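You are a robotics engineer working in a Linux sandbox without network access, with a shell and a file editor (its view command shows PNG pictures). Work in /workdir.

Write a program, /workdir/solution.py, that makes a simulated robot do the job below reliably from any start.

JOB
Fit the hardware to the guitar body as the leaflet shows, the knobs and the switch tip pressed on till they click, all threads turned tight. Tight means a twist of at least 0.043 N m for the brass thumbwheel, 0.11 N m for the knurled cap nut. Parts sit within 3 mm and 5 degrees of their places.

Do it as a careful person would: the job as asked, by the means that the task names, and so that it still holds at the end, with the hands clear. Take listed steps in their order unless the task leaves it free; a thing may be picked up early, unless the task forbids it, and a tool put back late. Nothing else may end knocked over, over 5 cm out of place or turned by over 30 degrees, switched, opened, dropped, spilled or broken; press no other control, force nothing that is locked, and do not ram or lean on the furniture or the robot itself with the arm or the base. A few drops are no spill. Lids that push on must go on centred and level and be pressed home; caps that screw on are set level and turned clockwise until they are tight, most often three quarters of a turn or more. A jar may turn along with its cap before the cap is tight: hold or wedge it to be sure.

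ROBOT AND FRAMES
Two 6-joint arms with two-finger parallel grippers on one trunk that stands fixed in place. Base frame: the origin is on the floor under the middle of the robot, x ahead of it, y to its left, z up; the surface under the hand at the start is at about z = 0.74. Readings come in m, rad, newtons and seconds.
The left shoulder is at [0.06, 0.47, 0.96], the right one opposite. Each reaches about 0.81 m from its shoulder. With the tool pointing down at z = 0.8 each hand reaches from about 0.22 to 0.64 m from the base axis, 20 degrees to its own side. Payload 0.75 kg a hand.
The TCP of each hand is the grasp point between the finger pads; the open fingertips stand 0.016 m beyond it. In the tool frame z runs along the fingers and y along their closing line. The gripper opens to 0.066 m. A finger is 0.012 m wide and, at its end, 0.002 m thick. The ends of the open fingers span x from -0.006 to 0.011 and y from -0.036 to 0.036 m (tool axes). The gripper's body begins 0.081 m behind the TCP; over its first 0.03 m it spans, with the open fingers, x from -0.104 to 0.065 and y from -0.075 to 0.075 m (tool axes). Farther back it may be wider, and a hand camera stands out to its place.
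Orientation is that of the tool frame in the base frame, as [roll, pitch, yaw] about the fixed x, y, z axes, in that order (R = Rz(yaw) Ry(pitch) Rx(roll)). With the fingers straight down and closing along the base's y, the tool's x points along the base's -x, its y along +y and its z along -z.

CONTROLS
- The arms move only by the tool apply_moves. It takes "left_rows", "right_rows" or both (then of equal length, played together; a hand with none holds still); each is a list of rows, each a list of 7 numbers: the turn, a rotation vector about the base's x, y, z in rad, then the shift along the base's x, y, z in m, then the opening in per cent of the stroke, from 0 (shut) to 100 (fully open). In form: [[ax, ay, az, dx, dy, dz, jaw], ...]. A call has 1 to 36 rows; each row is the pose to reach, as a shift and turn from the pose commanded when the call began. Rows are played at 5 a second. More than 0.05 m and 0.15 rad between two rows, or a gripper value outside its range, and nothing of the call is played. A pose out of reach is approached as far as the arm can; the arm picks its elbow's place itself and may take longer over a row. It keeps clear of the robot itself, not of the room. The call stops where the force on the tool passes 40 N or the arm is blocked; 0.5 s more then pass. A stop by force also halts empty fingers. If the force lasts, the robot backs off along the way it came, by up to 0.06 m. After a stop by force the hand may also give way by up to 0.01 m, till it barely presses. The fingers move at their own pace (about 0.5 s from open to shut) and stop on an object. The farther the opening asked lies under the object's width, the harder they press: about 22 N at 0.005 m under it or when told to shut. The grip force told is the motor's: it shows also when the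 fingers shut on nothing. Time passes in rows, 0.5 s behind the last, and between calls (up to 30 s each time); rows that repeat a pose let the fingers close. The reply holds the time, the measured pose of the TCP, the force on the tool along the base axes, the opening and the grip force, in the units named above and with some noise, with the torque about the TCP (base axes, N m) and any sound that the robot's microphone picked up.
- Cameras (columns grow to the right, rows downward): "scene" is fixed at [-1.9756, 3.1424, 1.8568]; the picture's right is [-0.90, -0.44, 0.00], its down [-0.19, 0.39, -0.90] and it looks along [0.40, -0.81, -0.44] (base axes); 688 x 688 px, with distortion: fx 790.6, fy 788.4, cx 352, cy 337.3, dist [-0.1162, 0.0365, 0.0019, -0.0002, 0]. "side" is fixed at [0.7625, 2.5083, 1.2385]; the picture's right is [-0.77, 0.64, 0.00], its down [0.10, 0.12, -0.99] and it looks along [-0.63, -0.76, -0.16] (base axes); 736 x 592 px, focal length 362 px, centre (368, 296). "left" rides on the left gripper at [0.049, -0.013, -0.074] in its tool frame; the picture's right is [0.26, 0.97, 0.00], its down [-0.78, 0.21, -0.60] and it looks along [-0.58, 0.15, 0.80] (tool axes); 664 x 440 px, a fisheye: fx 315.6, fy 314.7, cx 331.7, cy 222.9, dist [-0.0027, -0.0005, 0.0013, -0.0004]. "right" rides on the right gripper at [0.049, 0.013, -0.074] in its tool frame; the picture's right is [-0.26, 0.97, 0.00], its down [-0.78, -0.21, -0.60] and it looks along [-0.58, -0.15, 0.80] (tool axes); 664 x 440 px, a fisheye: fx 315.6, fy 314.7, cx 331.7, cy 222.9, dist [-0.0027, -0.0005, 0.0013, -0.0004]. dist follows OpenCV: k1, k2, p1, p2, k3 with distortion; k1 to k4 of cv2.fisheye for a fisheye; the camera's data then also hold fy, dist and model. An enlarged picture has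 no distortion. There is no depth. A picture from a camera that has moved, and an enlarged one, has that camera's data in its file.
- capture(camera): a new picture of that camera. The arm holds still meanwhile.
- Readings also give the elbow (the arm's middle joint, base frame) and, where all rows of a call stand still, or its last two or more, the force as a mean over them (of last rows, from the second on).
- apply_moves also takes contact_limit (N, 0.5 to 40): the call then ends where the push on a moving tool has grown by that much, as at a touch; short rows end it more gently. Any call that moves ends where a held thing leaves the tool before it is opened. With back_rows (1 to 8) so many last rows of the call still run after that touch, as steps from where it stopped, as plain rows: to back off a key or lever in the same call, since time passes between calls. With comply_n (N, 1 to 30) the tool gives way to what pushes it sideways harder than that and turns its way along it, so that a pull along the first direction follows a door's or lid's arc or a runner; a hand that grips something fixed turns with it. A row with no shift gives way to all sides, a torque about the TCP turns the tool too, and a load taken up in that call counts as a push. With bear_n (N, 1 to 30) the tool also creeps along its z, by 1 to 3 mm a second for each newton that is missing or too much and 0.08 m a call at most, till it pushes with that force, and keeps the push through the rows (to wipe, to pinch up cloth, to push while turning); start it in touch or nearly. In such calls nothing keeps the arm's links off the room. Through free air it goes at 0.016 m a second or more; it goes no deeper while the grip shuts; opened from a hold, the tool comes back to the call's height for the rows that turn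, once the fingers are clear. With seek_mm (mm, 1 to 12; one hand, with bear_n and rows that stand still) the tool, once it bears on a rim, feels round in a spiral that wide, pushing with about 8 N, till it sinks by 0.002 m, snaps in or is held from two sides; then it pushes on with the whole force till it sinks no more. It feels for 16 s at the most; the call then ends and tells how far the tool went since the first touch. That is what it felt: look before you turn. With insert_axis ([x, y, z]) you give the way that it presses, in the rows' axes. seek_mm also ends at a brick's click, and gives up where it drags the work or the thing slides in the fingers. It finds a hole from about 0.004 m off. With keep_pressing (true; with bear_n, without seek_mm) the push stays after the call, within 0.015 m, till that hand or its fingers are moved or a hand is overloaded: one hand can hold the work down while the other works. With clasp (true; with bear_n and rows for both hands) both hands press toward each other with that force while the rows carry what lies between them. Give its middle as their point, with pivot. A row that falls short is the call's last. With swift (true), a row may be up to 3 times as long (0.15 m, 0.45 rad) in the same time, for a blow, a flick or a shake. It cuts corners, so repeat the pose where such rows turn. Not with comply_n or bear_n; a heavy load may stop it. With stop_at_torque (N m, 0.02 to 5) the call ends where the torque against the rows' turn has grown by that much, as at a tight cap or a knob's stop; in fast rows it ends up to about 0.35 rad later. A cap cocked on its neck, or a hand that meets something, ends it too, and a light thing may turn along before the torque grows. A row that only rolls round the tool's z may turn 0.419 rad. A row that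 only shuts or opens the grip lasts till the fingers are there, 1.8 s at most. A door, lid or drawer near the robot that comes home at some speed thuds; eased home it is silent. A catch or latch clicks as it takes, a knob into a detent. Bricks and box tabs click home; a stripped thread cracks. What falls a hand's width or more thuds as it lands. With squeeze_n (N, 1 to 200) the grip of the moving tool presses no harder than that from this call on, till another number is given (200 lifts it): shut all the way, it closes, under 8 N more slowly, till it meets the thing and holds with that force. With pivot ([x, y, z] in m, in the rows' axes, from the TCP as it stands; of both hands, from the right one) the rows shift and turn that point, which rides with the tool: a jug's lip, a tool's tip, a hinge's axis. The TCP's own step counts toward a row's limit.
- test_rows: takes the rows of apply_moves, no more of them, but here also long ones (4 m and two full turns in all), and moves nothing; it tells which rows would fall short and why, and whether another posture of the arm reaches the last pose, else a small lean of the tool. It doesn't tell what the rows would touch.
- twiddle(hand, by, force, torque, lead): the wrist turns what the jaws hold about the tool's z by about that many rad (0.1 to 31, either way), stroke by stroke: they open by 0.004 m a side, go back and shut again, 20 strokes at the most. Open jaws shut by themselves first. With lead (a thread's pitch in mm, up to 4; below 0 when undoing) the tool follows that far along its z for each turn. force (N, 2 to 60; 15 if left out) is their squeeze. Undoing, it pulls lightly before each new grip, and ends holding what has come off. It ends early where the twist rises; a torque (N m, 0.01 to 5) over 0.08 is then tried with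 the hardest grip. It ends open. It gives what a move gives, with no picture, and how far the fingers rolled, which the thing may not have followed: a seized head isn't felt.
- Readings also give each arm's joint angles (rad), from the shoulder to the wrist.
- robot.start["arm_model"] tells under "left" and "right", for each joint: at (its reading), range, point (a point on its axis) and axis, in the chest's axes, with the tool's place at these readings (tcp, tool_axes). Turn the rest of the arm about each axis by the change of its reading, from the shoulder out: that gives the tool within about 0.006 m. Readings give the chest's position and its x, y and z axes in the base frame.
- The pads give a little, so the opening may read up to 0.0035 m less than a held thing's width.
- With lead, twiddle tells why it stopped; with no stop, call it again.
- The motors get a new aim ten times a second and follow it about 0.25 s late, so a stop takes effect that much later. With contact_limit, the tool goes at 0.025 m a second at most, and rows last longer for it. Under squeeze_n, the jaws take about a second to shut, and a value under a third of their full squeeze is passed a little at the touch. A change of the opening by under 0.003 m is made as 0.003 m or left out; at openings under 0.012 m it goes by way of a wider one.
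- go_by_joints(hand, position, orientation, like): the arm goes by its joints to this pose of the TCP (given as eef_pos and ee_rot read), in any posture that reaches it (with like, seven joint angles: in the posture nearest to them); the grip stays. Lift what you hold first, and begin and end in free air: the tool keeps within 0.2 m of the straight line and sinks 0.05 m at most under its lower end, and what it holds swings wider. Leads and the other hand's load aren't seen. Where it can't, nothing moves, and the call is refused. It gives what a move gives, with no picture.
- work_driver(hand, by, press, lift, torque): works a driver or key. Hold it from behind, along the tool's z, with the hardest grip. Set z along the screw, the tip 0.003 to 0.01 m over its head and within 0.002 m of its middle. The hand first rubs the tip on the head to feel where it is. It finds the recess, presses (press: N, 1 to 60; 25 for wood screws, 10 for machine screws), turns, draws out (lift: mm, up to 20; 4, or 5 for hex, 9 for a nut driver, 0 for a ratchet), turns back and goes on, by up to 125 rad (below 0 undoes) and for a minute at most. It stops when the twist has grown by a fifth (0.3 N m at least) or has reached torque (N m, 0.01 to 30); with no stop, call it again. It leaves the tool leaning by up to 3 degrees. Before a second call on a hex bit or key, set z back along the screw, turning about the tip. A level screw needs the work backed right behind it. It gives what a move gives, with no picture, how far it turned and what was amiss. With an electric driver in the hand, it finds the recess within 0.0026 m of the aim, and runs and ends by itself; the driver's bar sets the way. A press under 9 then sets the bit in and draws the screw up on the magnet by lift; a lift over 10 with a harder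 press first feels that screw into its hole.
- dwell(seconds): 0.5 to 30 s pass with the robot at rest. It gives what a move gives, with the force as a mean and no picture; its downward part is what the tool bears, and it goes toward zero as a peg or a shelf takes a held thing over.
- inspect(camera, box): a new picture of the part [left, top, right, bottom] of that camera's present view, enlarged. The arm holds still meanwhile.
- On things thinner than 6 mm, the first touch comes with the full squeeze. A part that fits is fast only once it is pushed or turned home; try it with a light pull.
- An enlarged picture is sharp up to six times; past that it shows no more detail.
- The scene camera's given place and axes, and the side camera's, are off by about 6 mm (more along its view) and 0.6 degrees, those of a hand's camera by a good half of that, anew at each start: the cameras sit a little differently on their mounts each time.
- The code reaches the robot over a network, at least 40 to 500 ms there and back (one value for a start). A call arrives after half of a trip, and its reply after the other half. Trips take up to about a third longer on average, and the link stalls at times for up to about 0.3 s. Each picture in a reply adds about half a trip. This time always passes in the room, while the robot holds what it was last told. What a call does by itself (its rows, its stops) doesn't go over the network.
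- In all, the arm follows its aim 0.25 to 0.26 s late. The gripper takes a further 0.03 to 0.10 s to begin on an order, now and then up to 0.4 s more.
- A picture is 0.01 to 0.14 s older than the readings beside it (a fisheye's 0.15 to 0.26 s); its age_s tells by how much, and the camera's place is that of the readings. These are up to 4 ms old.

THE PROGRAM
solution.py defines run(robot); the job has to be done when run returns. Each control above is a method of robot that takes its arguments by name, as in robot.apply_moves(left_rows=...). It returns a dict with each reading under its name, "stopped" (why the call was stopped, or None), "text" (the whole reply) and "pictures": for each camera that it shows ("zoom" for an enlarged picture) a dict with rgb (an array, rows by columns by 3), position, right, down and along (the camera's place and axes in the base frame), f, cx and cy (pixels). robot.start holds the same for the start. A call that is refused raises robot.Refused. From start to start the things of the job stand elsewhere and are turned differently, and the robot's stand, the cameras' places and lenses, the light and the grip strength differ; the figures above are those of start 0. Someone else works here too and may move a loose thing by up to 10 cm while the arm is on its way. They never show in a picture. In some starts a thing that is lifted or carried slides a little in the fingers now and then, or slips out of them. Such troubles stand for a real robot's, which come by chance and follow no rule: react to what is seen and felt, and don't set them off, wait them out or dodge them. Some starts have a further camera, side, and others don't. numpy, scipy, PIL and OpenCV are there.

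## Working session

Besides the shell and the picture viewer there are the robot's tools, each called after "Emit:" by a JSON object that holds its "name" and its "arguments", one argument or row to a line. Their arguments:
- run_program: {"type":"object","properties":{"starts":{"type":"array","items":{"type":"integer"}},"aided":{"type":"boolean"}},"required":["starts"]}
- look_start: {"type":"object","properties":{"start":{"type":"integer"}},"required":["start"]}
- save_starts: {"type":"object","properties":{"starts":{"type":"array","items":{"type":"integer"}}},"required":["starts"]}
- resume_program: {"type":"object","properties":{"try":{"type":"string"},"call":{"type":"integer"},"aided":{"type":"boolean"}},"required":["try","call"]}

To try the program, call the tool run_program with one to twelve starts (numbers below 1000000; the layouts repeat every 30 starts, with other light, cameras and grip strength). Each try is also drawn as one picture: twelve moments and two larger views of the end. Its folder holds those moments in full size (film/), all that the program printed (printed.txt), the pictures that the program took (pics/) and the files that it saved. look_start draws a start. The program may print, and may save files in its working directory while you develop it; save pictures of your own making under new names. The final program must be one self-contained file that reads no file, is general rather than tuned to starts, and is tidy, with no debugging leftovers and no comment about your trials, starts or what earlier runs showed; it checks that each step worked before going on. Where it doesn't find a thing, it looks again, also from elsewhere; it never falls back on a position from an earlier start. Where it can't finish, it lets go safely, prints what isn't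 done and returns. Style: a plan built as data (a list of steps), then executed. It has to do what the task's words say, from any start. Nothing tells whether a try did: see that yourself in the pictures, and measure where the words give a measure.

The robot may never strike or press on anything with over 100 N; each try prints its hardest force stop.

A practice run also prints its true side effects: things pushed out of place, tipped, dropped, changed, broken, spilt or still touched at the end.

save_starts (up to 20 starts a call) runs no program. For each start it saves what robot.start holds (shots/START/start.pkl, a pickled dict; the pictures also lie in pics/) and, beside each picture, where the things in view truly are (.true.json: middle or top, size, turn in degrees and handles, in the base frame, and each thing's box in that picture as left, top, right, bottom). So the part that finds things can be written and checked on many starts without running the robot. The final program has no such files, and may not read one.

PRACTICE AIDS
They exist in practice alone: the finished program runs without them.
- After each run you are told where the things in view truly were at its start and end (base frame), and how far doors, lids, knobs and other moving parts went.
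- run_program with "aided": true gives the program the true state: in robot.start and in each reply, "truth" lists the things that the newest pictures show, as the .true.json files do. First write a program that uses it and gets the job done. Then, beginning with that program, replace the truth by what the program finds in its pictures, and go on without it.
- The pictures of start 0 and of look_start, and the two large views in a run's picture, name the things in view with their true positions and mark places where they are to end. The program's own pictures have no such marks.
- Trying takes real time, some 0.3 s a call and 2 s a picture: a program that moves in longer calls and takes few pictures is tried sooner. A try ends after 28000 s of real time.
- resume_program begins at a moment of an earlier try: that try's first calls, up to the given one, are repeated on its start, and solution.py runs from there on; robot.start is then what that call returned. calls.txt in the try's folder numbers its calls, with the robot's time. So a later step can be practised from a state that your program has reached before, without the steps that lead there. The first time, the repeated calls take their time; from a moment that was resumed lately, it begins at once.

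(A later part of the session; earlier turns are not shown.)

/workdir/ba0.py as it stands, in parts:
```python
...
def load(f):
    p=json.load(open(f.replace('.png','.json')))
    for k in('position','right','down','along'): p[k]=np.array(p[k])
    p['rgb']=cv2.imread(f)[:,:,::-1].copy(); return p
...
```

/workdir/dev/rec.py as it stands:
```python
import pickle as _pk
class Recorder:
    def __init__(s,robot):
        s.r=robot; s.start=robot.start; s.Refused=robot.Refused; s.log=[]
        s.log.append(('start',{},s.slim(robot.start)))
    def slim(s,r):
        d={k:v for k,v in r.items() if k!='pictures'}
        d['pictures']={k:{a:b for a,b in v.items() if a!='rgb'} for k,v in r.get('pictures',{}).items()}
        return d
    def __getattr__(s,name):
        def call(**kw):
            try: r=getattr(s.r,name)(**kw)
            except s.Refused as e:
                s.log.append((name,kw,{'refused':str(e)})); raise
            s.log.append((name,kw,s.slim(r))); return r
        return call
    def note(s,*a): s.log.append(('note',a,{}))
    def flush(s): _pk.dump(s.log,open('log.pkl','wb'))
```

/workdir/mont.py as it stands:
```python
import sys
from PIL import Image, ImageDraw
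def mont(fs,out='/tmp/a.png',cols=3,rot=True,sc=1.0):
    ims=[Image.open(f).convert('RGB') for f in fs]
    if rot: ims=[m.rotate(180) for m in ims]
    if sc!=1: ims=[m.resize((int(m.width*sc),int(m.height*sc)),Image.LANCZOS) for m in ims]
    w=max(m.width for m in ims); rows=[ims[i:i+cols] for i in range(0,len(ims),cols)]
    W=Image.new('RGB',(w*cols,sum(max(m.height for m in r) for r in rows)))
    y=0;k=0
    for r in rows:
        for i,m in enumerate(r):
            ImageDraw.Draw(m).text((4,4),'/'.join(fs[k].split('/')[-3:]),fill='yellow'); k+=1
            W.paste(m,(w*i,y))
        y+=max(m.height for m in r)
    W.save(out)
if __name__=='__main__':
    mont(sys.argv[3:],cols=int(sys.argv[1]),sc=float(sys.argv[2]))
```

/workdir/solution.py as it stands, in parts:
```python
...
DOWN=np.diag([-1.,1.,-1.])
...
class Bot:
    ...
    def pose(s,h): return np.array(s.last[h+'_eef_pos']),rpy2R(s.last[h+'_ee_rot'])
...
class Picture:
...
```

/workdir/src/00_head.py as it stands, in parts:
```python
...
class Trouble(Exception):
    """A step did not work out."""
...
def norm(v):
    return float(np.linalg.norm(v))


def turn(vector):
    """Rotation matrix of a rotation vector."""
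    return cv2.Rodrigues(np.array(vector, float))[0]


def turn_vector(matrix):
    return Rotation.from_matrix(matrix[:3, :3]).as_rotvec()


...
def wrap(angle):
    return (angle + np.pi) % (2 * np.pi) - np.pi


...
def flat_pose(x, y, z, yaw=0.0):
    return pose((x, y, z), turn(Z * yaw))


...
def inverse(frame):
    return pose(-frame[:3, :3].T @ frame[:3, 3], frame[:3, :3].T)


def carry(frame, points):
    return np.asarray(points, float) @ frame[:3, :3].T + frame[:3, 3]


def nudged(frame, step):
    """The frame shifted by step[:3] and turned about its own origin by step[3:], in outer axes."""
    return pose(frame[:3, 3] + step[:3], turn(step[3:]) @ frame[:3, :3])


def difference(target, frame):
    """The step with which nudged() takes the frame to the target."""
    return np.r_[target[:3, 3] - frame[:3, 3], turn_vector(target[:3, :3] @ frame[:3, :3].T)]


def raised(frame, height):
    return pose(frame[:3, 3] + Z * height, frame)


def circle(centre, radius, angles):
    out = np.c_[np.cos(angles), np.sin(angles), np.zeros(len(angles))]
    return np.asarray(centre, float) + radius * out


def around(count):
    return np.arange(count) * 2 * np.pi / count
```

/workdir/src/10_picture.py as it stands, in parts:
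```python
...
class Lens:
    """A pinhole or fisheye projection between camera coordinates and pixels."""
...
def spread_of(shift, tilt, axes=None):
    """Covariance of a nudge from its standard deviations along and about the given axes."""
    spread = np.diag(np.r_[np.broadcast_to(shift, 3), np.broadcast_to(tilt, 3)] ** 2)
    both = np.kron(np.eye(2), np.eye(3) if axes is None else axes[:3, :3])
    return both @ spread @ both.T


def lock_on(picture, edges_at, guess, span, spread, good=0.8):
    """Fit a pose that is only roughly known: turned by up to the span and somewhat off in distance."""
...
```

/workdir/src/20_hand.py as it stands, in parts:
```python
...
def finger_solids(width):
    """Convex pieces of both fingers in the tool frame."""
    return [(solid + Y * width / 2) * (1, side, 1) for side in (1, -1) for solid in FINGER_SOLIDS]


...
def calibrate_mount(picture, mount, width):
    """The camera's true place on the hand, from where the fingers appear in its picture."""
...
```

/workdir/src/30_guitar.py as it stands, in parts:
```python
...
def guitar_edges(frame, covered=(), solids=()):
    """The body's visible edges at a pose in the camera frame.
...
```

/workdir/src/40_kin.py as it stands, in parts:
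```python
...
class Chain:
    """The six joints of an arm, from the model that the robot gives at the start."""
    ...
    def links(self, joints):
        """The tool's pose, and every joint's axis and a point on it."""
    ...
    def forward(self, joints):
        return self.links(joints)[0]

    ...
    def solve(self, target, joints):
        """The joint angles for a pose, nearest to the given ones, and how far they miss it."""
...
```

```bash
cd /workdir; cat > src/50_arm.py <<'E'
# ---------------------------------------------------------------- moving an arm

STROKE = 66 * MM
FRICTION_LAG = np.array([4.8, 12.8, 7.0, 2.2, 1.6, 5.2]) * 1e-3
READY_JOINTS = np.array([0.0, 0.3, 1.4, 0.0, 1.4, 0.0])


class Arm:
    """One arm. Its poses are true ones, as far as the learnt joint errors tell them."""

    def __init__(self, robot, side):
        self.robot, self.side = robot, side
        start = robot.start
        self.chain = Chain(start["arm_model"][side],
                           pose(start["chest position"], np.transpose(start["chest axes"])))
        self.errors = np.array([0, 5, -17, 0, 0, 0, 0, 0, 0]) * 1e-3
        self.bias = np.zeros(6)
        self.jaw = STROKE
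        self.command = None
        self.note(start)
        data = start["pictures"][side]
        self.lens = Lens(data)
        axes = Rotation.from_matrix(np.transpose([data["right"], data["down"], data["along"]]))
        self.mount = inverse(self.reading) @ pose(data["position"], axes.as_matrix())
        self.load = []

    def note(self, reply):
        """Take in the readings of a reply."""
        def read(name):
            return np.array(reply[f"{self.side}_{name}"], float)
        self.reply = reply
        self.reading = pose(read("eef_pos"), Rotation.from_euler("xyz", read("ee_rot")).as_matrix())
        self.joints = self.chain.solve(self.reading, read("joint angles")[MOVING_JOINTS])[0]
        self.width, self.force = float(read("gripper_width")), read("ft_force")
        return reply

    def tool_with(self, errors):
        return pose(errors[6:]) @ self.chain.forward(self.joints + errors[:6])

    @property
    def tool(self):
        return self.tool_with(self.errors)

    @property
    def camera(self):
        return self.tool @ self.mount

    def joints_for(self, target, near=None):
        """The joint readings at which the tool is at the target, or None if it is out of reach."""
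        near = self.seed(target) if near is None else near + self.errors[:6]
        joints, miss = self.chain.solve(pose(-self.errors[6:]) @ target, near)
        return joints - self.errors[:6] if miss < 1e-4 else None

    def seed(self, target):
        """Rough joint angles for a pose, with the elbow up and the wrist not flipped."""
        wrist = target[:3, 3] - 0.2 * target[:3, 2] - self.chain.shoulder
        joints = READY_JOINTS.copy()
        joints[0] = np.arctan2(wrist[1], wrist[0])
        joints[5] = np.clip(wrap(joints[0] - np.arctan2(-target[0, 1], target[1, 1])), -3, 3)
        return joints

    def sag(self, joints):
        """How far gravity bends each joint away from its command."""
        tool, axes, points = self.chain.links(joints)
        elbow, wrist, hand = ((np.cross(place - points, -Z) * axes).sum(1)
                              for place in (points[2], points[4], carry(tool, -0.09 * Z)))
        return np.array([0, 6 + 59 * elbow[1] - 33 * wrist[1] + 36 * hand[1],
                         43 * wrist[2] - 4 * hand[2] - 0.8, 95 * hand[3], 64 * hand[4], 0]) * 1e-3

    def aim(self, joints, direction):
        """The command that brings the joints to these readings when they come in a direction."""
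        return self.chain.forward(joints - self.sag(joints) - self.bias + FRICTION_LAG * direction)

    def jump(self, target):
        """Go to a pose by the joints. This also makes the commanded pose known again."""
        joints = self.joints_for(target)
        if joints is None:
            raise Trouble(f"the {self.side} hand can't reach a pose")
        self.bias[:] = 0
        command = self.aim(joints, np.clip((joints - self.joints) / 0.004, -1, 1))
        self.note(self.robot.go_by_joints(
            hand=self.side, position=command[:3, 3].tolist(),
            orientation=Rotation.from_matrix(command[:3, :3]).as_euler("xyz").tolist(),
            like=np.insert(joints, 2, 0.0).tolist()))
        self.command = None if self.reply["stopped"] else command

    def play(self, commands, **options):
        """Play commanded poses as rows, in as many calls as that takes."""
        if self.command is None:
            self.command = self.aim(self.joints, 0)
        for first in range(0, len(commands), 36):
            part = commands[first:first + 36]
            steps = [difference(command, self.command) for command in part]
            rows = [[*map(float, step[3:]), *map(float, step[:3]), 100 * self.jaw / STROKE]
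                    for step in steps]
            self.note(self.robot.apply_moves(**{f"{self.side}_rows": rows}, **options))
            if self.reply["stopped"]:
                self.command = None
                break
            self.command = part[-1]
        return self.reply

    def path(self, target, step, start=None):
        """Joint readings along the straight way to a pose."""
        start = self.tool if start is None else start
        way = difference(target, start)
        count = int(max(norm(way[:3]) / step, norm(way[3:]) / (3.5 * step))) + 1
        joints = [self.joints]
        for i in range(count):
            joints.append(self.joints_for(nudged(start, way * (i + 1) / count), joints[-1]))
            if joints[-1] is None:
                raise Trouble(f"the {self.side} hand can't follow a way")
        return np.array(joints)

    def move(self, target, step=20 * MM, hold=1, **options):
        """Go straight to a pose, making up for sag and friction. Returns what is still missing."""
        joints = self.path(target, step)
        directions = np.clip(np.diff(joints, axis=0) * (len(joints) - 1) / 0.002, -1, 1)
        commands = [self.aim(*pair) for pair in zip(joints[1:], directions)]
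        self.play(commands + commands[-1:] * hold, **options)
        return difference(target, self.tool)

    def settle(self, target, sideways=1 * MM, height=1.5 * MM, step=12 * MM, tries=6):
        """Move to a pose in free air and repeat that until the readings agree with it."""
        for _ in range(tries):
            miss = self.move(target, step)
            self.bias += 0.3 * np.clip(self.joints - self.joints_for(target, self.joints), -0.01, 0.01)
            if norm(miss[:2]) < sideways and abs(miss[2]) < height:
                break
        return miss

    def grip(self, width, rows=4, **options):
        """Set the opening while the arm rests in the middle of its friction."""
        self.jaw = width
        return self.play([self.aim(self.joints, 0)] * rows, **options)

    def rest(self, seconds=0.5):
        return self.note(self.robot.dwell(seconds=seconds))

    def look(self, points=None):
        """A picture from the hand's camera, enlarged to the given points if there are any."""
        if points is None:
            data = self.robot.capture(camera=self.side)["pictures"][self.side]
        else:
            pixels = self.lens.pixels(carry(inverse(self.camera), points))
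            half = np.clip(np.ptp(pixels, axis=0).max() / 2 + 6, 50, 219)
            middle = np.clip((pixels.min(0) + pixels.max(0)) / 2, half, self.lens.size - half)
            box = [int(v) for v in np.r_[middle - half, middle + half]]
            data = self.robot.inspect(camera=self.side, box=box)["pictures"]["zoom"]
        return self.picture(data)

    def picture(self, data):
        solids = finger_solids(self.width) + self.load
        return Picture(data, self.camera, [carry(inverse(self.mount), solid) for solid in solids])


E
cat > src/60_world.py <<'E'
# ---------------------------------------------------------------- where the guitar and the hands are

JOINT_DOUBT = np.array([13, 5, 8, 40, 18, 45, 3, 3, 2]) * 1e-3
TOOL_DOUBT = spread_of(0.8 * MM, 0.3 * DEG)


class Tracker:
    """A Kalman filter for the guitar's place and both arms' joint errors, fed by pictures."""

    def __init__(self, arms):
        self.arms = arms
        self.place = np.zeros(3)
        self.spread = np.diag(np.r_[np.ones(3), JOINT_DOUBT, JOINT_DOUBT] ** 2)
        self.covered, self.solids = set(), []

    @staticmethod
    def frame_at(place):
        return flat_pose(place[0], place[1], TABLE_Z + BODY_HEIGHT, place[2])

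    @property
    def guitar(self):
        return self.frame_at(self.place)

    def loosen(self, shift, angle):
        """Allow for the guitar having moved by about this much."""
        self.spread[:3, :3] += np.diag([shift, shift, angle]) ** 2

    def forecast(self, arm):
        """The guitar's expected pose in an arm's camera, its slope in the state and its spread."""
        first = 3 + 9 * self.arms.index(arm)

        def seen(step):
            tool = nudged(arm.tool_with(arm.errors + step[3:12]), step[12:])
            return inverse(tool @ arm.mount) @ self.frame_at(self.place + step[:3])

        expected = seen(np.zeros(18))
        slopes = np.array([difference(seen(1e-5 * e), expected) for e in np.eye(18)]).T / 1e-5
        slope = np.zeros((6, 21))
        slope[:, :3], slope[:, first:first + 9] = slopes[:, :3], slopes[:, 3:12]
        spread = slope @ self.spread @ slope.T + slopes[:, 12:] @ TOOL_DOUBT @ slopes[:, 12:].T
        return expected, slope, spread

    def edges(self, frame):
        return guitar_edges(frame, self.covered, self.solids)

    def observe(self, arm, picture):
        """Find the guitar in a picture. Returns its pose as this arm sees it now, or None."""
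        expected, slope, spread = self.forecast(arm)
        span = 2.5 * np.sqrt(np.trace(spread[:2, :2]) / 2) / norm(expected[:3, 3])
        fit = lock_on(picture, self.edges, expected, np.clip(span, 1.5 * DEG, 7.5 * DEG), spread)
        if fit.share < 0.65 or fit.matched < 20:
            return None
        gain = self.spread @ slope.T @ np.linalg.inv(spread)
        step = gain @ difference(fit.frame, expected)
        left = np.linalg.inv(np.linalg.inv(spread) + fit.information)
        self.spread -= gain @ (spread - left) @ gain.T
        self.place += step[:3]
        for i, other in enumerate(self.arms):
            other.errors += step[3 + 9 * i:12 + 9 * i]
        return arm.camera @ fit.frame


E
cat > dev/x.py <<'E'
np.set_printoptions(suppress=True,linewidth=170,precision=1)
def lean(p,th,az): return pose(p,turn(Z*az)@turn(-Y*th)@DOWN)
def truth(robot,name,near=None):
    for _,_,r in robot.log[::-1]:
        T=[t for t in r.get('truth',[]) if t['name']==name]
        if T: return min(T,key=lambda t:norm(np.array(t['centre'])-near)) if near is not None else T[0]
def say(a,tag=''):
    txt=[l for l in a.reply['text'].split('\n') if not l.startswith(('left_','right_','chest','clock','right joints','left joints'))]
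    print(tag,'t%.0f'%a.reply['clock'],'tool',a.tool[:3,3]*1000,np.degrees(turn_vector(a.tool[:3,:3]@DOWN.T)),'F',a.force,a.reply[a.side+'_torque'],'w %.1f'%(a.width*1000),a.reply[a.side+'_finger_force'],a.reply['stopped'] or '',' | '.join(txt))
FEAT=np.array([[-.12,-.12,0],[.05,-.11,.02],[.05,.11,0],[-.1,.03,0],[-.05,.11,0]])
def setup(robot,sides=('right',),gauge=True):
    arms=[Arm(robot,'left'),Arm(robot,'right')]; tr=Tracker(arms)
    for a,s in zip(arms,(1,-1)):
        a.jump(pose([.27,.38*s,.98],DOWN)); a.rest()
        a.mount,f=calibrate_mount(Picture(robot.capture(camera=a.side)['pictures'][a.side]),a.mount,.066)
    a=arms[1]; a.jump(pose([.36,-.08,.98],DOWN)); a.rest(); a.look()
    G=truth(robot,'guitar body'); tr.place[:]=G['centre'][0],G['centre'][1]-.014,np.radians(G['yaw']+90); tr.spread[:3,:3]=np.diag([.0005,.0005,.002])**2
    for a,s in zip(arms,(1,-1)):
        if a.side not in sides: continue
        for p,th,az in(([.38,.05*s,.95],0,0),([.48,.17*s,.93],.2,-1.2*s),([.50,.07*s,.92],.6,-.3*s)):
            a.jump(lean(p,th,az)); a.rest(); g=tr.observe(a,a.look(carry(tr.guitar,FEAT)))
            print(a.side,g is not None and difference(g,tr.guitar)*1000,a.errors*1000)
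        if a.side=='left': a.jump(pose([.27,.38*s,.98],DOWN))
    return arms[0],arms[1],tr
def keep(arms,tr,name='state.pkl'):
    _pk.dump(dict(arms=[{k:getattr(a,k) for k in('errors','bias','jaw','command','mount','load')} for a in arms],tr={k:getattr(tr,k) for k in('place','spread','covered','solids')}),open(name,'wb'))
def run(robot):
    robot=Recorder(robot)
    try: main(robot)
    finally: robot.flush()
E
cat > dev/e3.py <<'E'
def main(robot):
    l,a,tr=setup(robot)
    W=np.array([.493,-.351,.7595])
    def grasp(c,tipz,az,x=.002): return pose([c[0],c[1],tipz+FINGER_TIP],turn(Z*az)@DOWN)@pose([-x,0,0])
    g=grasp(W,.758,0.3)
    a.jump(raised(g,.06)); a.grip(.034); a.settle(raised(g,.025)); a.look(W+.02*np.r_[np.eye(3),-np.eye(3)])
    print(a.settle(g,height=.8*MM)*1000); a.look(W+.02*np.r_[np.eye(3),-np.eye(3)])
    a.grip(0); say(a,'gripped'); held=inverse(a.tool)@pose(W); held[1,3]=0; print(held[:3,3]*1000)
    a.move(raised(a.tool,.05)); say(a,'lifted'); a.look(carry(a.tool@held,.02*np.r_[np.eye(3),-np.eye(3)])); print(truth(robot,'brass thumbwheel',a.tool[:3,3]),(a.tool@held)[:3,3]*1000)
    pin=PINS['near post']; a.load=[carry(held,np.vstack([circle(Z*z,.0105,around(12)) for z in(-.004,.004)]))]
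    def target(G,h): return pose(carry(G,pin.place+Z*(pin.height+.0035+h)),G[:3,:3]@turn(Z*.3))@inverse(held)
    a.move(raised(a.tool,.04)); a.jump(target(tr.guitar,.04)); a.settle(target(tr.guitar,.02))
    G=tr.observe(a,a.look(carry(tr.guitar,FEAT))); print('seen',difference(G,tr.guitar)*1000)
    a.settle(target(G,.005),sideways=.7*MM); a.look(carry(a.tool@held,.025*np.r_[np.eye(3),-np.eye(3)])); print(truth(robot,'brass thumbwheel',a.tool[:3,3]))
    for h in(-.002,-.006,-.010,-.014,-.018):
        m=a.move(target(G,h),step=.003,hold=2); say(a,f'h {h} miss {m*1000}')
    a.look(carry(a.tool@held,.025*np.r_[np.eye(3),-np.eye(3)])); print(truth(robot,'brass thumbwheel',a.tool[:3,3]))
    for i in range(5):
        a.note(robot.twiddle(hand='right',by=6.28,force=15,torque=.06,lead=.8)); say(a,'twiddle')
        a.look(carry(a.tool@held,.025*np.r_[np.eye(3),-np.eye(3)])); print(truth(robot,'brass thumbwheel',a.tool[:3,3]))
    keep([l,a],tr)
E
cat > mk.sh <<'E'
#!/bin/sh
cd /workdir; cat src/*.py dev/rec.py dev/x.py dev/$1.py > solution.py; python3 -m py_compile solution.py
E
chmod +x mk.sh; ./mk.sh e3
```

```text
(no output)
```

Emit:
{"name": "run_program", "arguments": {
  "starts": [0],
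  "aided": true
}}

```text
start 0: the program ran to its end; ended at 315 s after 54 calls; force stops 0; side effects: none; picture: runs/011_start0/film.png
truly, at the start (base frame, m): cream pickup middle [0.628, 0.224, 0.753], turned -101.0 degrees; black pickup middle [0.517, 0.315, 0.753], turned -168.0 degrees; bridge middle [0.338, 0.093, 0.747], turned -95.0 degrees; stop tailpiece middle [0.641, 0.348, 0.747], turned -99.0 degrees; brass thumbwheel middle [0.493, -0.351, 0.759], turned 71.0 degrees; brass thumbwheel middle [0.478, -0.393, 0.759], turned 71.0 degrees; knurled cap nut middle [0.504, -0.31, 0.747], turned 20.0 degrees; knurled cap nut middle [0.413, -0.457, 0.747], turned 167.0 degrees; control knob middle [0.345, -0.047, 0.748], turned -85.0 degrees; control knob middle [0.268, -0.365, 0.748], turned 123.0 degrees; switch tip middle [0.383, -0.33, 0.748], turned -128.0 degrees; peg board middle [0.507, -0.403, 0.75], turned -109.0 degrees; guitar body middle [0.568, -0.064, 0.773], turned -90.0 degrees
truly, at the end (base frame, m): cream pickup middle [0.628, 0.224, 0.753], turned -101.0 degrees; black pickup middle [0.517, 0.315, 0.753], turned -168.0 degrees; bridge middle [0.338, 0.093, 0.747], turned -95.0 degrees; stop tailpiece middle [0.641, 0.348, 0.747], turned -99.0 degrees; brass thumbwheel middle [0.532, -0.131, 0.788], turned 14.0 degrees; brass thumbwheel middle [0.478, -0.395, 0.759], turned 72.0 degrees; control knob middle [0.345, -0.047, 0.748], turned -85.0 degrees; switch tip middle [0.383, -0.33, 0.748], turned -128.0 degrees; guitar body middle [0.566, -0.065, 0.773], turned -90.0 degrees; peg board middle [0.506, -0.406, 0.75], turned -108.0 degrees; leaflet middle [0.846, -0.091, 0.873], turned -91.0 degrees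; pole piece middle [0.225, 0.623, 0.758], turned 90.0 degrees; pole piece middle [0.225, 0.651, 0.758], turned 90.0 degrees; wound coil middle [0.31, 0.655, 0.747], turned -86.0 degrees; drilled block middle [0.225, 0.665, 0.747], turned -90.0 degrees; pickup cover middle [0.4, 0.65, 0.752], turned -93.0 degrees
.1 -0.7  1. ] [0.02, 0.03, 0.01] w 18.4 22.1  
h -0.01 miss [-0.6 -0.4  0.2 -0.7  4.6 -1.3] t56 tool [ 533.4 -124.6  807.7] [ 0.2 -0.  34.5] F [4.1 1.9 0.4] [0.0, 0.05, 0.0] w 18.4 21.8  
h -0.014 miss [-0.4 -0.5 -1.4 -0.6  4.6 -1.1] t58 tool [ 533.2 -124.5  805.3] [ 0.2 -0.  34.5] F [ 0.1 -0.7  1. ] [-0.02, 0.03, -0.01] w 18.4 22.3  
h -0.018 miss [-0.7 -0.4 -3.7 -1.7  6.3 -0.9] t59 tool [ 533.5 -124.5  803.6] [ 0.2 -0.1 34.5] F [ 0.5 -0.3  6.2] [-0.12, 0.06, 0.0] w 18.4 21.9  
{'name': 'brass thumbwheel', 'centre': [0.533, -0.13, 0.79], 'size': [0.019, 0.019, 0.007], 'yaw': 80.0, 'tilt': 0, 'foot_top_z': [0.787, 0.794]}
twiddle t90 tool [ 531.1 -126.6  802.7] [  -0.3    0.7 -115.8] F [2.3 2.2 2.1] [0.02, 0.01, 0.03] w 19.3 14.5 the arm has no room for the strokes fingers rolled: 3.229 | strokes: 5 | stopped: the arm has no room for the strokes
{'name': 'brass thumbwheel', 'centre': [0.533, -0.13, 0.79], 'size': [0.019, 0.019, 0.007], 'yaw': -106.0, 'tilt': 0, 'foot_top_z': [0.786, 0.793]}
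twiddle t147 tool [ 531.7 -126.4  801.6] [  -0.4    1.3 -131.3] F [ 5.   3.9 -0.4] [-0.05, -0.03, 0.05] w 18.6 13.5 the arm has no room for the strokes fingers rolled: 5.306 | strokes: 5 | stopped: the arm has no room for the strokes
{'name': 'brass thumbwheel', 'centre': [0.533, -0.13, 0.789], 'size': [0.019, 0.019, 0.007], 'yaw': -45.0, 'tilt': 0, 'foot_top_z': [0.786, 0.793]}
twiddle t212 tool [ 530.2 -128.2  804.5] [ -0.2   1.7 -82.5] F [-5.5 -3.9  0.6] [0.03, -0.05, -0.02] w 49.6 0.1 the twist at the wrist rose to the torque asked for fingers rolled: 3.368 | strokes: 5 | stopped: the twist at the wrist rose to the torque asked for
{'name': 'brass thumbwheel', 'centre': [0.532, -0.13, 0.789], 'size': [0.019, 0.019, 0.007], 'yaw': 126.0, 'tilt': 0, 'foot_top_z': [0.785, 0.792]}
twiddle t267 tool [ 533.5 -128.9  800.2] [  0.7   1.4 -29.5] F [-1.1 -0.8  0.6] [0.02, 0.01, 0.0] w 66.0 0.1 the twist at the wrist rose to the torque asked for fingers rolled: 2.112 | strokes: 3 | stopped: the twist at the wrist rose to the torque asked for
{'name': 'brass thumbwheel', 'centre': [0.532, -0.131, 0.789], 'size': [0.019, 0.019, 0.007], 'yaw': 15.0, 'tilt': 0, 'foot_top_z': [0.785, 0.792]}
twiddle t315 tool [ 529.3 -127.6  798.9] [ -0.7   2.  -76.6] F [-5.5 -3.3  0. ] [0.03, -0.03, 0.04] w 29.4 0.1  fingers rolled: 6.283 | strokes: 6
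{'name': 'brass thumbwheel', 'centre': [0.532, -0.131, 0.788], 'size': [0.019, 0.019, 0.007], 'yaw': 14.0, 'tilt': 0, 'foot_top_z': [0.784, 0.791]}
```

```bash
cd /workdir; head -18 runs/011_start0/printed.txt; cat runs/011_start0/calls.txt | cut -c1-110 | tail -32; python3 mont.py 4 0.6 $(ls runs/011_start0/pics/*zoom.png | tail -12)
```

```text
right [ 0.6  0.2  0.3  1.  -2.  -0.2] [ -9.1   8.5 -11.3  35.1  14.1 -16.6   1.2  -0.1  -0.6]
right [ 1.  -0.6  0.  -0.9 -2.  -0.9] [ -9.4   7.3  -9.5  35.9  16.6 -17.6   1.1   0.9  -0.7]
right [-0.4  0.2 -0.2  0.5 -0.  -1.2] [-10.9   7.1 -10.5  36.3  18.4 -19.8   0.9   1.3  -0.9]
[-0.4 -0.   0.2 -0.4 -2.5 -0.5]
gripped t38 tool [ 495.1 -349.8  773. ] [ 0.3  0.3 17.2] F [-0.1  0.3 -0.4] [-0.01, -0.06, -0.03] w 18.4 22.9  
[ 2.3  0.  13.5]
lifted t39 tool [ 496.6 -349.2  822.1] [ 0.3  0.2 17.4] F [ 0.1 -0.7 -2.6] [-0.01, -0.08, 0.03] w 18.4 21.6  
{'name': 'brass thumbwheel', 'centre': [0.494, -0.354, 0.808], 'size': [0.019, 0.019, 0.007], 'yaw': 64.0, 'tilt': 2, 'foot_top_z': [0.804, 0.813]} [ 494.4 -349.9  808.6]
seen [-0.2 -0.2 -0.1  0.7 -0.9  0.1]
{'name': 'brass thumbwheel', 'centre': [0.532, -0.13, 0.81], 'size': [0.019, 0.019, 0.007], 'yaw': 81.0, 'tilt': 2, 'foot_top_z': [0.806, 0.814]}
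h -0.002 miss [ 0.1 -0.  -1.   1.4  1.2 -2.2] t53 tool [ 532.7 -125.   817. ] [ 0.1  0.2 34.6] F [-1.  -2.   2.1] [0.03, 0.03, 0.02] w 18.4 21.8  
h -0.006 miss [-0.5 -0.4 -1.2  0.3  2.9 -1.9] t54 tool [ 533.3 -124.6  813.2] [ 0.2  0.1 34.5] F [-1.1 -0.7  1. ] [0.02, 0.03, 0.01] w 18.4 22.1  
h -0.01 miss [-0.6 -0.4  0.2 -0.7  4.6 -1.3] t56 tool [ 533.4 -124.6  807.7] [ 0.2 -0.  34.5] F [4.1 1.9 0.4] [0.0, 0.05, 0.0] w 18.4 21.8  
h -0.014 miss [-0.4 -0.5 -1.4 -0.6  4.6 -1.1] t58 tool [ 533.2 -124.5  805.3] [ 0.2 -0.  34.5] F [ 0.1 -0.7  1. ] [-0.02, 0.03, -0.01] w 18.4 22.3  
h -0.018 miss [-0.7 -0.4 -3.7 -1.7  6.3 -0.9] t59 tool [ 533.5 -124.5  803.6] [ 0.2 -0.1 34.5] F [ 0.5 -0.3  6.2] [-0.12, 0.06, 0.0] w 18.4 21.9  
{'name': 'brass thumbwheel', 'centre': [0.533, -0.13, 0.79], 'size': [0.019, 0.019, 0.007], 'yaw': 80.0, 'tilt': 0, 'foot_top_z': [0.787, 0.794]}
twiddle t90 tool [ 531.1 -126.6  802.7] [  -0.3    0.7 -115.8] F [2.3 2.2 2.1] [0.02, 0.01, 0.03] w 19.3 14.5 the arm has no room for the strokes fingers rolled: 3.229 | strokes: 5 | stopped: the arm has no room for the strokes
{'name': 'brass thumbwheel', 'centre': [0.533, -0.13, 0.79], 'size': [0.019, 0.019, 0.007], 'yaw': -106.0, 'tilt': 0, 'foot_top_z': [0.786, 0.793]}
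23 32.4 s inspect
24 34.2 s apply_moves
25 35.4 s apply_moves
26 35.7 s inspect
27 37.5 s apply_moves
28 39.1 s apply_moves
29 39.5 s inspect
30 41.2 s apply_moves
31 43.4 s go_by_joints
32 44.8 s apply_moves
33 45.1 s inspect
34 46.9 s apply_moves
35 48.1 s apply_moves
36 49.3 s apply_moves
37 50.5 s apply_moves
38 50.8 s inspect
39 52.8 s apply_moves
40 54.5 s apply_moves
41 56.1 s apply_moves
42 57.8 s apply_moves
43 59.4 s apply_moves
44 59.7 s inspect
45 89.5 s twiddle
46 89.9 s inspect
47 147.0 s twiddle
48 147.3 s inspect
49 211.5 s twiddle
50 211.8 s inspect
51 267.3 s twiddle
52 267.6 s inspect
53 314.8 s twiddle
54 315.1 s inspect
```

View /tmp/a.png

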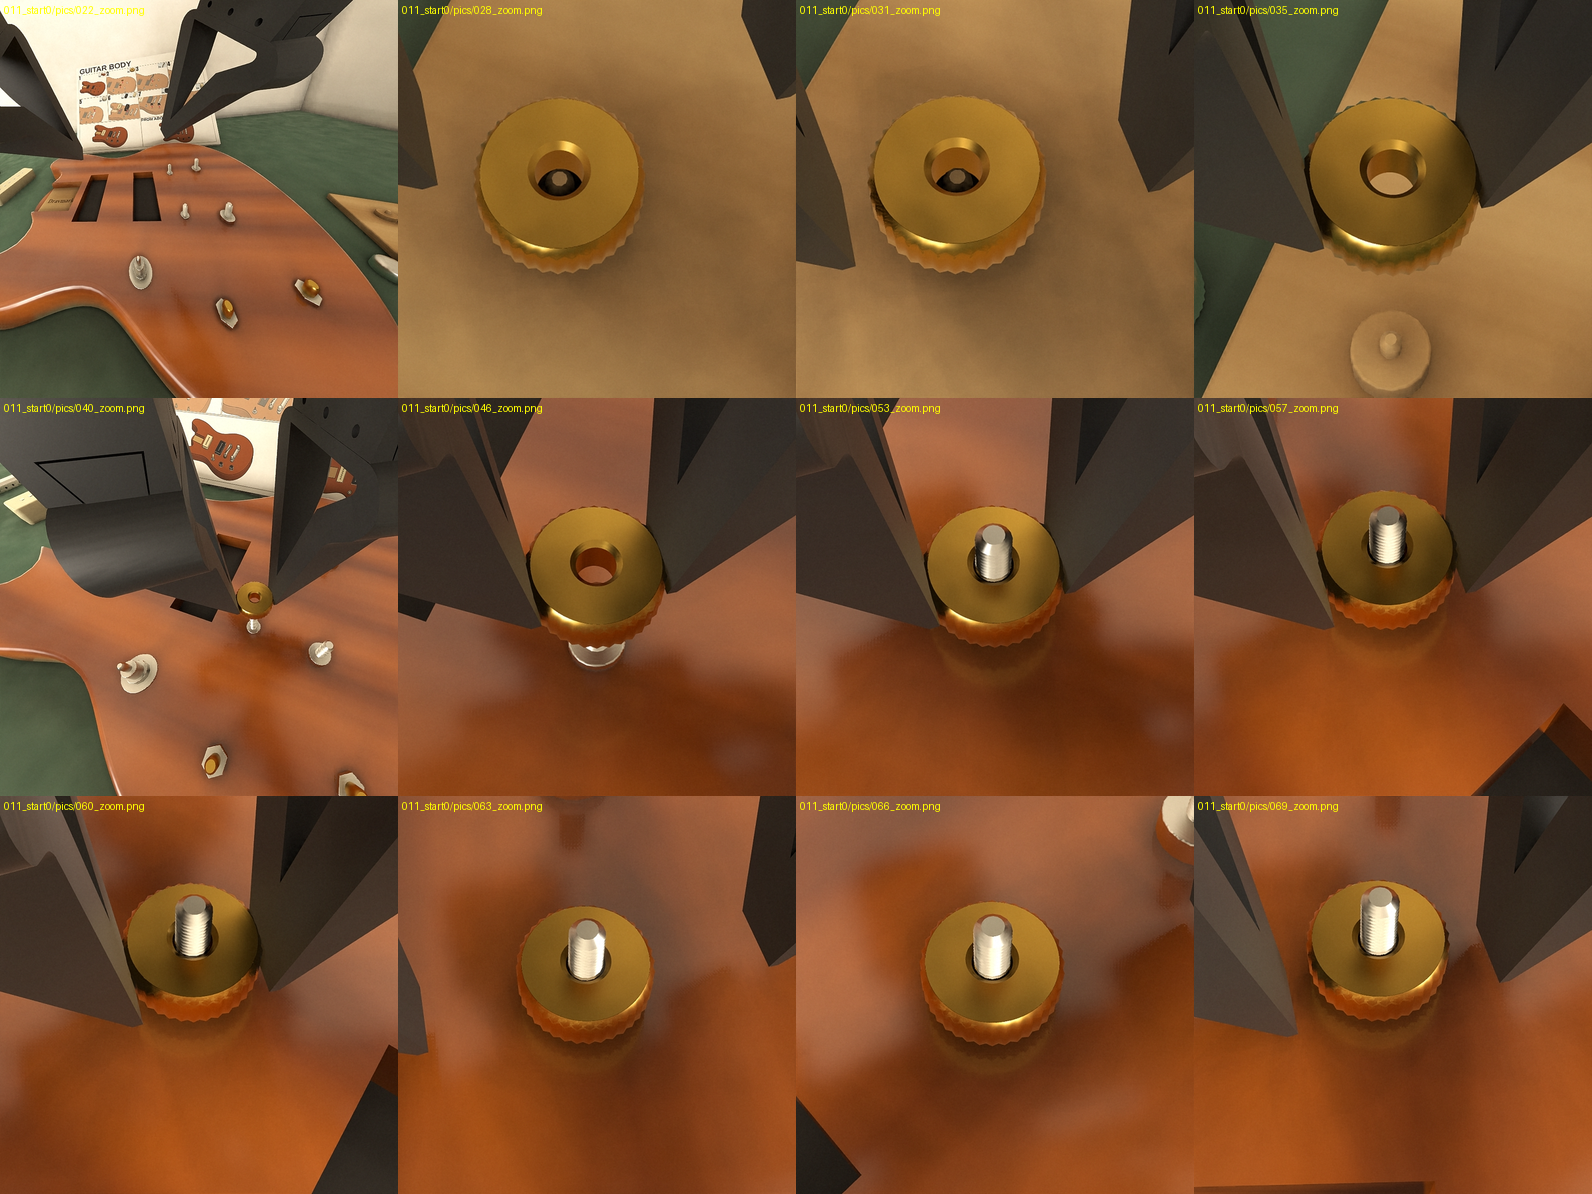

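```bash
cd /workdir; cat >> dev/x.py <<'E'
def restore(robot,run):
    s=_pk.load(open(f'/workdir/runs/{run}/state.pkl','rb'))
    S=_pk.load(open(f'/workdir/runs/{s.get("root",run)}/log.pkl','rb'))[0][2]
    now=robot.start
    for p in S['pictures'].values(): p['rgb']=np.zeros((440,664,3))
    robot.start=S; arms=[Arm(robot,'left'),Arm(robot,'right')]; tr=Tracker(arms); robot.log[0]=('start',{},robot.slim(S))
    now=robot.dwell(seconds=.5)
    for a,d in zip(arms,s['arms']): a.__dict__.update(d); a.note(now)
    tr.__dict__.update(s['tr'])
    return arms[0],arms[1],tr
CUBE=np.r_[np.eye(3),-np.eye(3)]
def brief(t): return t and (t['centre'],t['yaw'],t['tilt'],t['foot_top_z'])
E
cat > dev/e4.py <<'E'
def main(robot):
    l,a,tr=restore(robot,'011_start0'); a.command=None
    a.jaw=.032; a.play([raised(a.aim(a.joints,0),.02),raised(a.aim(a.joints,0),.04)]); tr.loosen(.003,.01); tr.covered={'near post'}; a.load=[]
    pin=PINS['near post']
    def target(G,h,az): return pose(carry(G,pin.place+Z*(h+FINGER_TIP)),G[:3,:3]@turn(Z*az)@DOWN)
    a.jump(target(tr.guitar,.03,.6)); a.rest(); G=tr.observe(a,a.look(carry(tr.guitar,FEAT))); print(difference(G,tr.guitar)*1000)
    q=a.joints_for(target(G,.0035,.6))
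    for i,sq in enumerate((4,4,4,4,4,7,10,14,20,200)):
        q0=q.copy(); q0[5]=-2.6
        a.jaw=.030
        a.play([a.aim(np.r_[a.joints[:5],v],0) for v in np.linspace(a.joints[5],-2.6,40)[1:]]) if i==0 else None
        T=a.chain.forward(q0+a.errors[:6]); T[:3,3]+=a.errors[6:]
        a.settle(T,height=.8*MM); 
        a.jaw=0; a.play([a.aim(q0,0)]*7,squeeze_n=sq); say(a,f'sq {sq}')
        tq=[]
        for lo,hi in((-2.6,-1.3),(-1.3,0),(0,1.3),(1.3,2.6)):
            a.play([a.aim(np.r_[q[:5],v],0) for v in np.linspace(lo,hi,11)[1:]]); tq.append((a.reply['right_torque'][2],round(1000*(hi-a.joints[5]),1),a.reply['right_finger_force']))
            if len(a.reply['text'].split('\n'))>19: say(a,'!!')
        print(tq); say(a,'turned')
        a.jaw=.030; a.play([a.aim(np.r_[q[:5],2.6],0)]*3)
        a.play([a.aim(np.r_[q[:5],v],0) for v in np.linspace(2.6,-2.6,37)[1:]])
        a.look(carry(G,pin.place+.02*CUBE)); print(brief(truth(robot,'brass thumbwheel',a.tool[:3,3])))
    keep([l,a],tr)
E
./mk.sh e4
```

```text
(no output)
```

Emit:
{"name": "resume_program", "arguments": {
  "try": "runs/011_start0",
  "call": 54,
  "aided": true
}}

```text
start 0: the program crashed; ended at 399 s after 33 calls; force stops 0; side effects: none; picture: runs/012_start0/film.png
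truly, at the start (base frame, m): cream pickup middle [0.628, 0.224, 0.753], turned -101.0 degrees; black pickup middle [0.517, 0.315, 0.753], turned -168.0 degrees; bridge middle [0.338, 0.093, 0.747], turned -95.0 degrees; stop tailpiece middle [0.641, 0.348, 0.747], turned -99.0 degrees; brass thumbwheel middle [0.493, -0.351, 0.759], turned 71.0 degrees; brass thumbwheel middle [0.478, -0.393, 0.759], turned 71.0 degrees; knurled cap nut middle [0.504, -0.31, 0.747], turned 20.0 degrees; knurled cap nut middle [0.413, -0.457, 0.747], turned 167.0 degrees; control knob middle [0.345, -0.047, 0.748], turned -85.0 degrees; control knob middle [0.268, -0.365, 0.748], turned 123.0 degrees; switch tip middle [0.383, -0.33, 0.748], turned -128.0 degrees; peg board middle [0.507, -0.403, 0.75], turned -109.0 degrees; guitar body middle [0.568, -0.064, 0.773], turned -90.0 degrees
truly, at the end (base frame, m): cream pickup middle [0.628, 0.224, 0.753], turned -101.0 degrees; black pickup middle [0.517, 0.315, 0.753], turned -168.0 degrees; bridge middle [0.338, 0.093, 0.747], turned -95.0 degrees; stop tailpiece middle [0.641, 0.348, 0.747], turned -99.0 degrees; brass thumbwheel middle [0.538, -0.126, 0.787], turned 81.0 degrees; brass thumbwheel middle [0.478, -0.395, 0.759], turned 72.0 degrees; knurled cap nut middle [0.504, -0.31, 0.747], turned 20.0 degrees; knurled cap nut middle [0.413, -0.457, 0.747], turned 167.0 degrees; control knob middle [0.345, -0.047, 0.748], turned -85.0 degrees; control knob middle [0.268, -0.365, 0.748], turned 123.0 degrees; switch tip middle [0.383, -0.33, 0.748], turned -128.0 degrees; guitar body middle [0.572, -0.06, 0.773], turned -90.0 degrees; peg board middle [0.506, -0.406, 0.75], turned -108.0 degrees; leaflet middle [0.846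, -0.091, 0.873], turned -91.0 degrees; pole piece middle [0.225, 0.623, 0.758], turned 90.0 degrees; pole piece middle [0.225, 0.651, 0.758], turned 90.0 degrees
.9] [   1.7    0.4 -110.8] F [-4.2 -3.  -0.1] [0.02, -0.01, -0.02] w 11.1 0.4 stopped in row 10 (right hand): the held thing left the tool; the commanded pose is now the measured one stopped in row 10 (right hand): the held thing left the tool; the commanded pose is now the measured one
[(0.07, np.float64(11.0), 4.9), (0.05, np.float64(6.4), 2.1), (0.03, np.float64(6.6), 4.1), (-0.02, np.float64(9.1), 0.4)]
turned t378 tool [ 530.9 -118.8  804.9] [   1.7    0.4 -110.8] F [-4.2 -3.  -0.1] [0.02, -0.01, -0.02] w 11.1 0.4 stopped in row 10 (right hand): the held thing left the tool; the commanded pose is now the measured one stopped in row 10 (right hand): the held thing left the tool; the commanded pose is now the measured one
([0.531, -0.132, 0.787], 81.0, 0, [0.784, 0.791])
sq 4 t392 tool [ 530.6 -127.3  800.3] [  -0.1    0.2 -173.8] F [-2.5 -3.3 -0.2] [0.02, -0.1, -0.02] w 20.1 4.3  
!! t395 tool [ 533.3 -136.   796.8] [  0.1   0.6 111.2] F [-0.2 -2.5  0.6] [-0.01, 0.01, 0.06] w 15.3 2.2  
!! t398 tool [ 526.5 -133.6  796.4] [-0.5  1.3 38.7] F [-5.  -2.4 -0.5] [0.02, -0.03, 0.0] w 0.0 14.8 stopped in row 10 (right hand): the held thing left the tool; the commanded pose is now the measured one stopped in row 10 (right hand): the held thing left the tool; the commanded pose is now the measured one
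Traceback (most recent call last):
  File "solution.py", line 825, in run
    try: main(robot)
         ~~~~^^^^^^^
  File "solution.py", line 855, in main
    a.play([a.aim(np.r_[q[:5],v],0) for v in np.linspace(lo,hi,11)[1:]]); tq.append((a.reply['right_torque'][2],round(1000*(hi-a.joints[5]),1),a.reply['right_finger_force']))
    ~~~~~~^^^^^^^^^^^^^^^^^^^^^^^^^^^^^^^^^^^^^^^^^^^^^^^^^^^^^^^^^^^^^^
  File "solution.py", line 656, in play
    self.note(self.robot.apply_moves(**{f"{self.side}_rows": rows}, **options))
              ~~~~~~~~~~~~~~~~~~~~~~^^^^^^^^^^^^^^^^^^^^^^^^^^^^^^^^^^^^^^^^^^
  File "solution.py", line 790, in call
    try: r=getattr(s.r,name)(**kw)
           ~~~~~~~~~~~~~~~~~^^^^^^
Refused: row 1 steps farther than a row can; nothing moved
```

```bash
cd /workdir; head -22 runs/012_start0/printed.txt | cut -c1-230; python3 mont.py 3 0.6 $(ls runs/012_start0/pics/*zoom.png | tail -3)
```

```text
[-0.1 -0.1 -0.3 -1.1 -0.  -0.1]
sq 4 t337 tool [ 530.8 -126.7  798.8] [   0.3    0.  -173.8] F [5.5 4.7 1. ] [-0.05, 0.05, -0.04] w 19.3 5.2  
!! t340 tool [ 530.4 -127.7  798.7] [ -0.2   0.1 111.8] F [1.7 1.5 0.5] [-0.01, 0.02, 0.05] w 19.2 5.3  
!! t343 tool [ 529.5 -127.8  798.5] [-0.1  0.1 37.5] F [-1.1 -1.   0. ] [0.1, -0.02, 0.07] w 18.9 4.4  
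!! t346 tool [ 529.2 -126.3  799.2] [ -0.  -0. -37.] F [-1.1 -1.  -0.3] [0.03, -0.08, 0.03] w 18.9 4.6  
!! t350 tool [ 530.7 -125.2  801.6] [   0.5   -0.  -111.1] F [ 3.1  1.8 -2. ] [0.01, 0.05, 0.06] w 19.7 4.2  
[(0.05, np.float64(1.3), 5.3), (0.07, np.float64(6.3), 4.4), (0.03, np.float64(4.5), 4.6), (0.06, np.float64(10.2), 4.2)]
turned t350 tool [ 530.7 -125.2  801.6] [   0.5   -0.  -111.1] F [ 3.1  1.8 -2. ] [0.01, 0.05, 0.06] w 19.7 4.2  
([0.532, -0.131, 0.787], 85.0, 0, [0.784, 0.791])
sq 4 t365 tool [ 528.8 -127.2  798.2] [  -0.1    0.  -173.8] F [0.5 1.3 0.6] [-0.06, 0.0, -0.05] w 19.9 3.9  
!! t368 tool [ 529.4 -124.9  802.1] [ -0.   -0.3 112.5] F [ 3.1  3.1 -0.8] [0.0, 0.03, 0.07] w 20.0 4.9  
!! t371 tool [ 529.8 -127.3  802.8] [-0.1  0.1 37.5] F [-3.5 -3.4  0.1] [0.02, -0.04, 0.05] w 19.1 2.1  
!! t374 tool [ 528.6 -125.9  800.9] [  0.1   0.1 -36.8] F [-3.6 -1.8 -2.5] [0.04, -0.04, 0.03] w 20.1 4.1  
!! t378 tool [ 530.9 -118.8  804.9] [   1.7    0.4 -110.8] F [-4.2 -3.  -0.1] [0.02, -0.01, -0.02] w 11.1 0.4 stopped in row 10 (right hand): the held thing left the tool; the commanded pose is now the measured one stopped in row 
[(0.07, np.float64(11.0), 4.9), (0.05, np.float64(6.4), 2.1), (0.03, np.float64(6.6), 4.1), (-0.02, np.float64(9.1), 0.4)]
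turned t378 tool [ 530.9 -118.8  804.9] [   1.7    0.4 -110.8] F [-4.2 -3.  -0.1] [0.02, -0.01, -0.02] w 11.1 0.4 stopped in row 10 (right hand): the held thing left the tool; the commanded pose is now the measured one stopped in 
([0.531, -0.132, 0.787], 81.0, 0, [0.784, 0.791])
sq 4 t392 tool [ 530.6 -127.3  800.3] [  -0.1    0.2 -173.8] F [-2.5 -3.3 -0.2] [0.02, -0.1, -0.02] w 20.1 4.3  
!! t395 tool [ 533.3 -136.   796.8] [  0.1   0.6 111.2] F [-0.2 -2.5  0.6] [-0.01, 0.01, 0.06] w 15.3 2.2  
!! t398 tool [ 526.5 -133.6  796.4] [-0.5  1.3 38.7] F [-5.  -2.4 -0.5] [0.02, -0.03, 0.0] w 0.0 14.8 stopped in row 10 (right hand): the held thing left the tool; the commanded pose is now the measured one stopped in row 10 (righ
Traceback (most recent call last):
```

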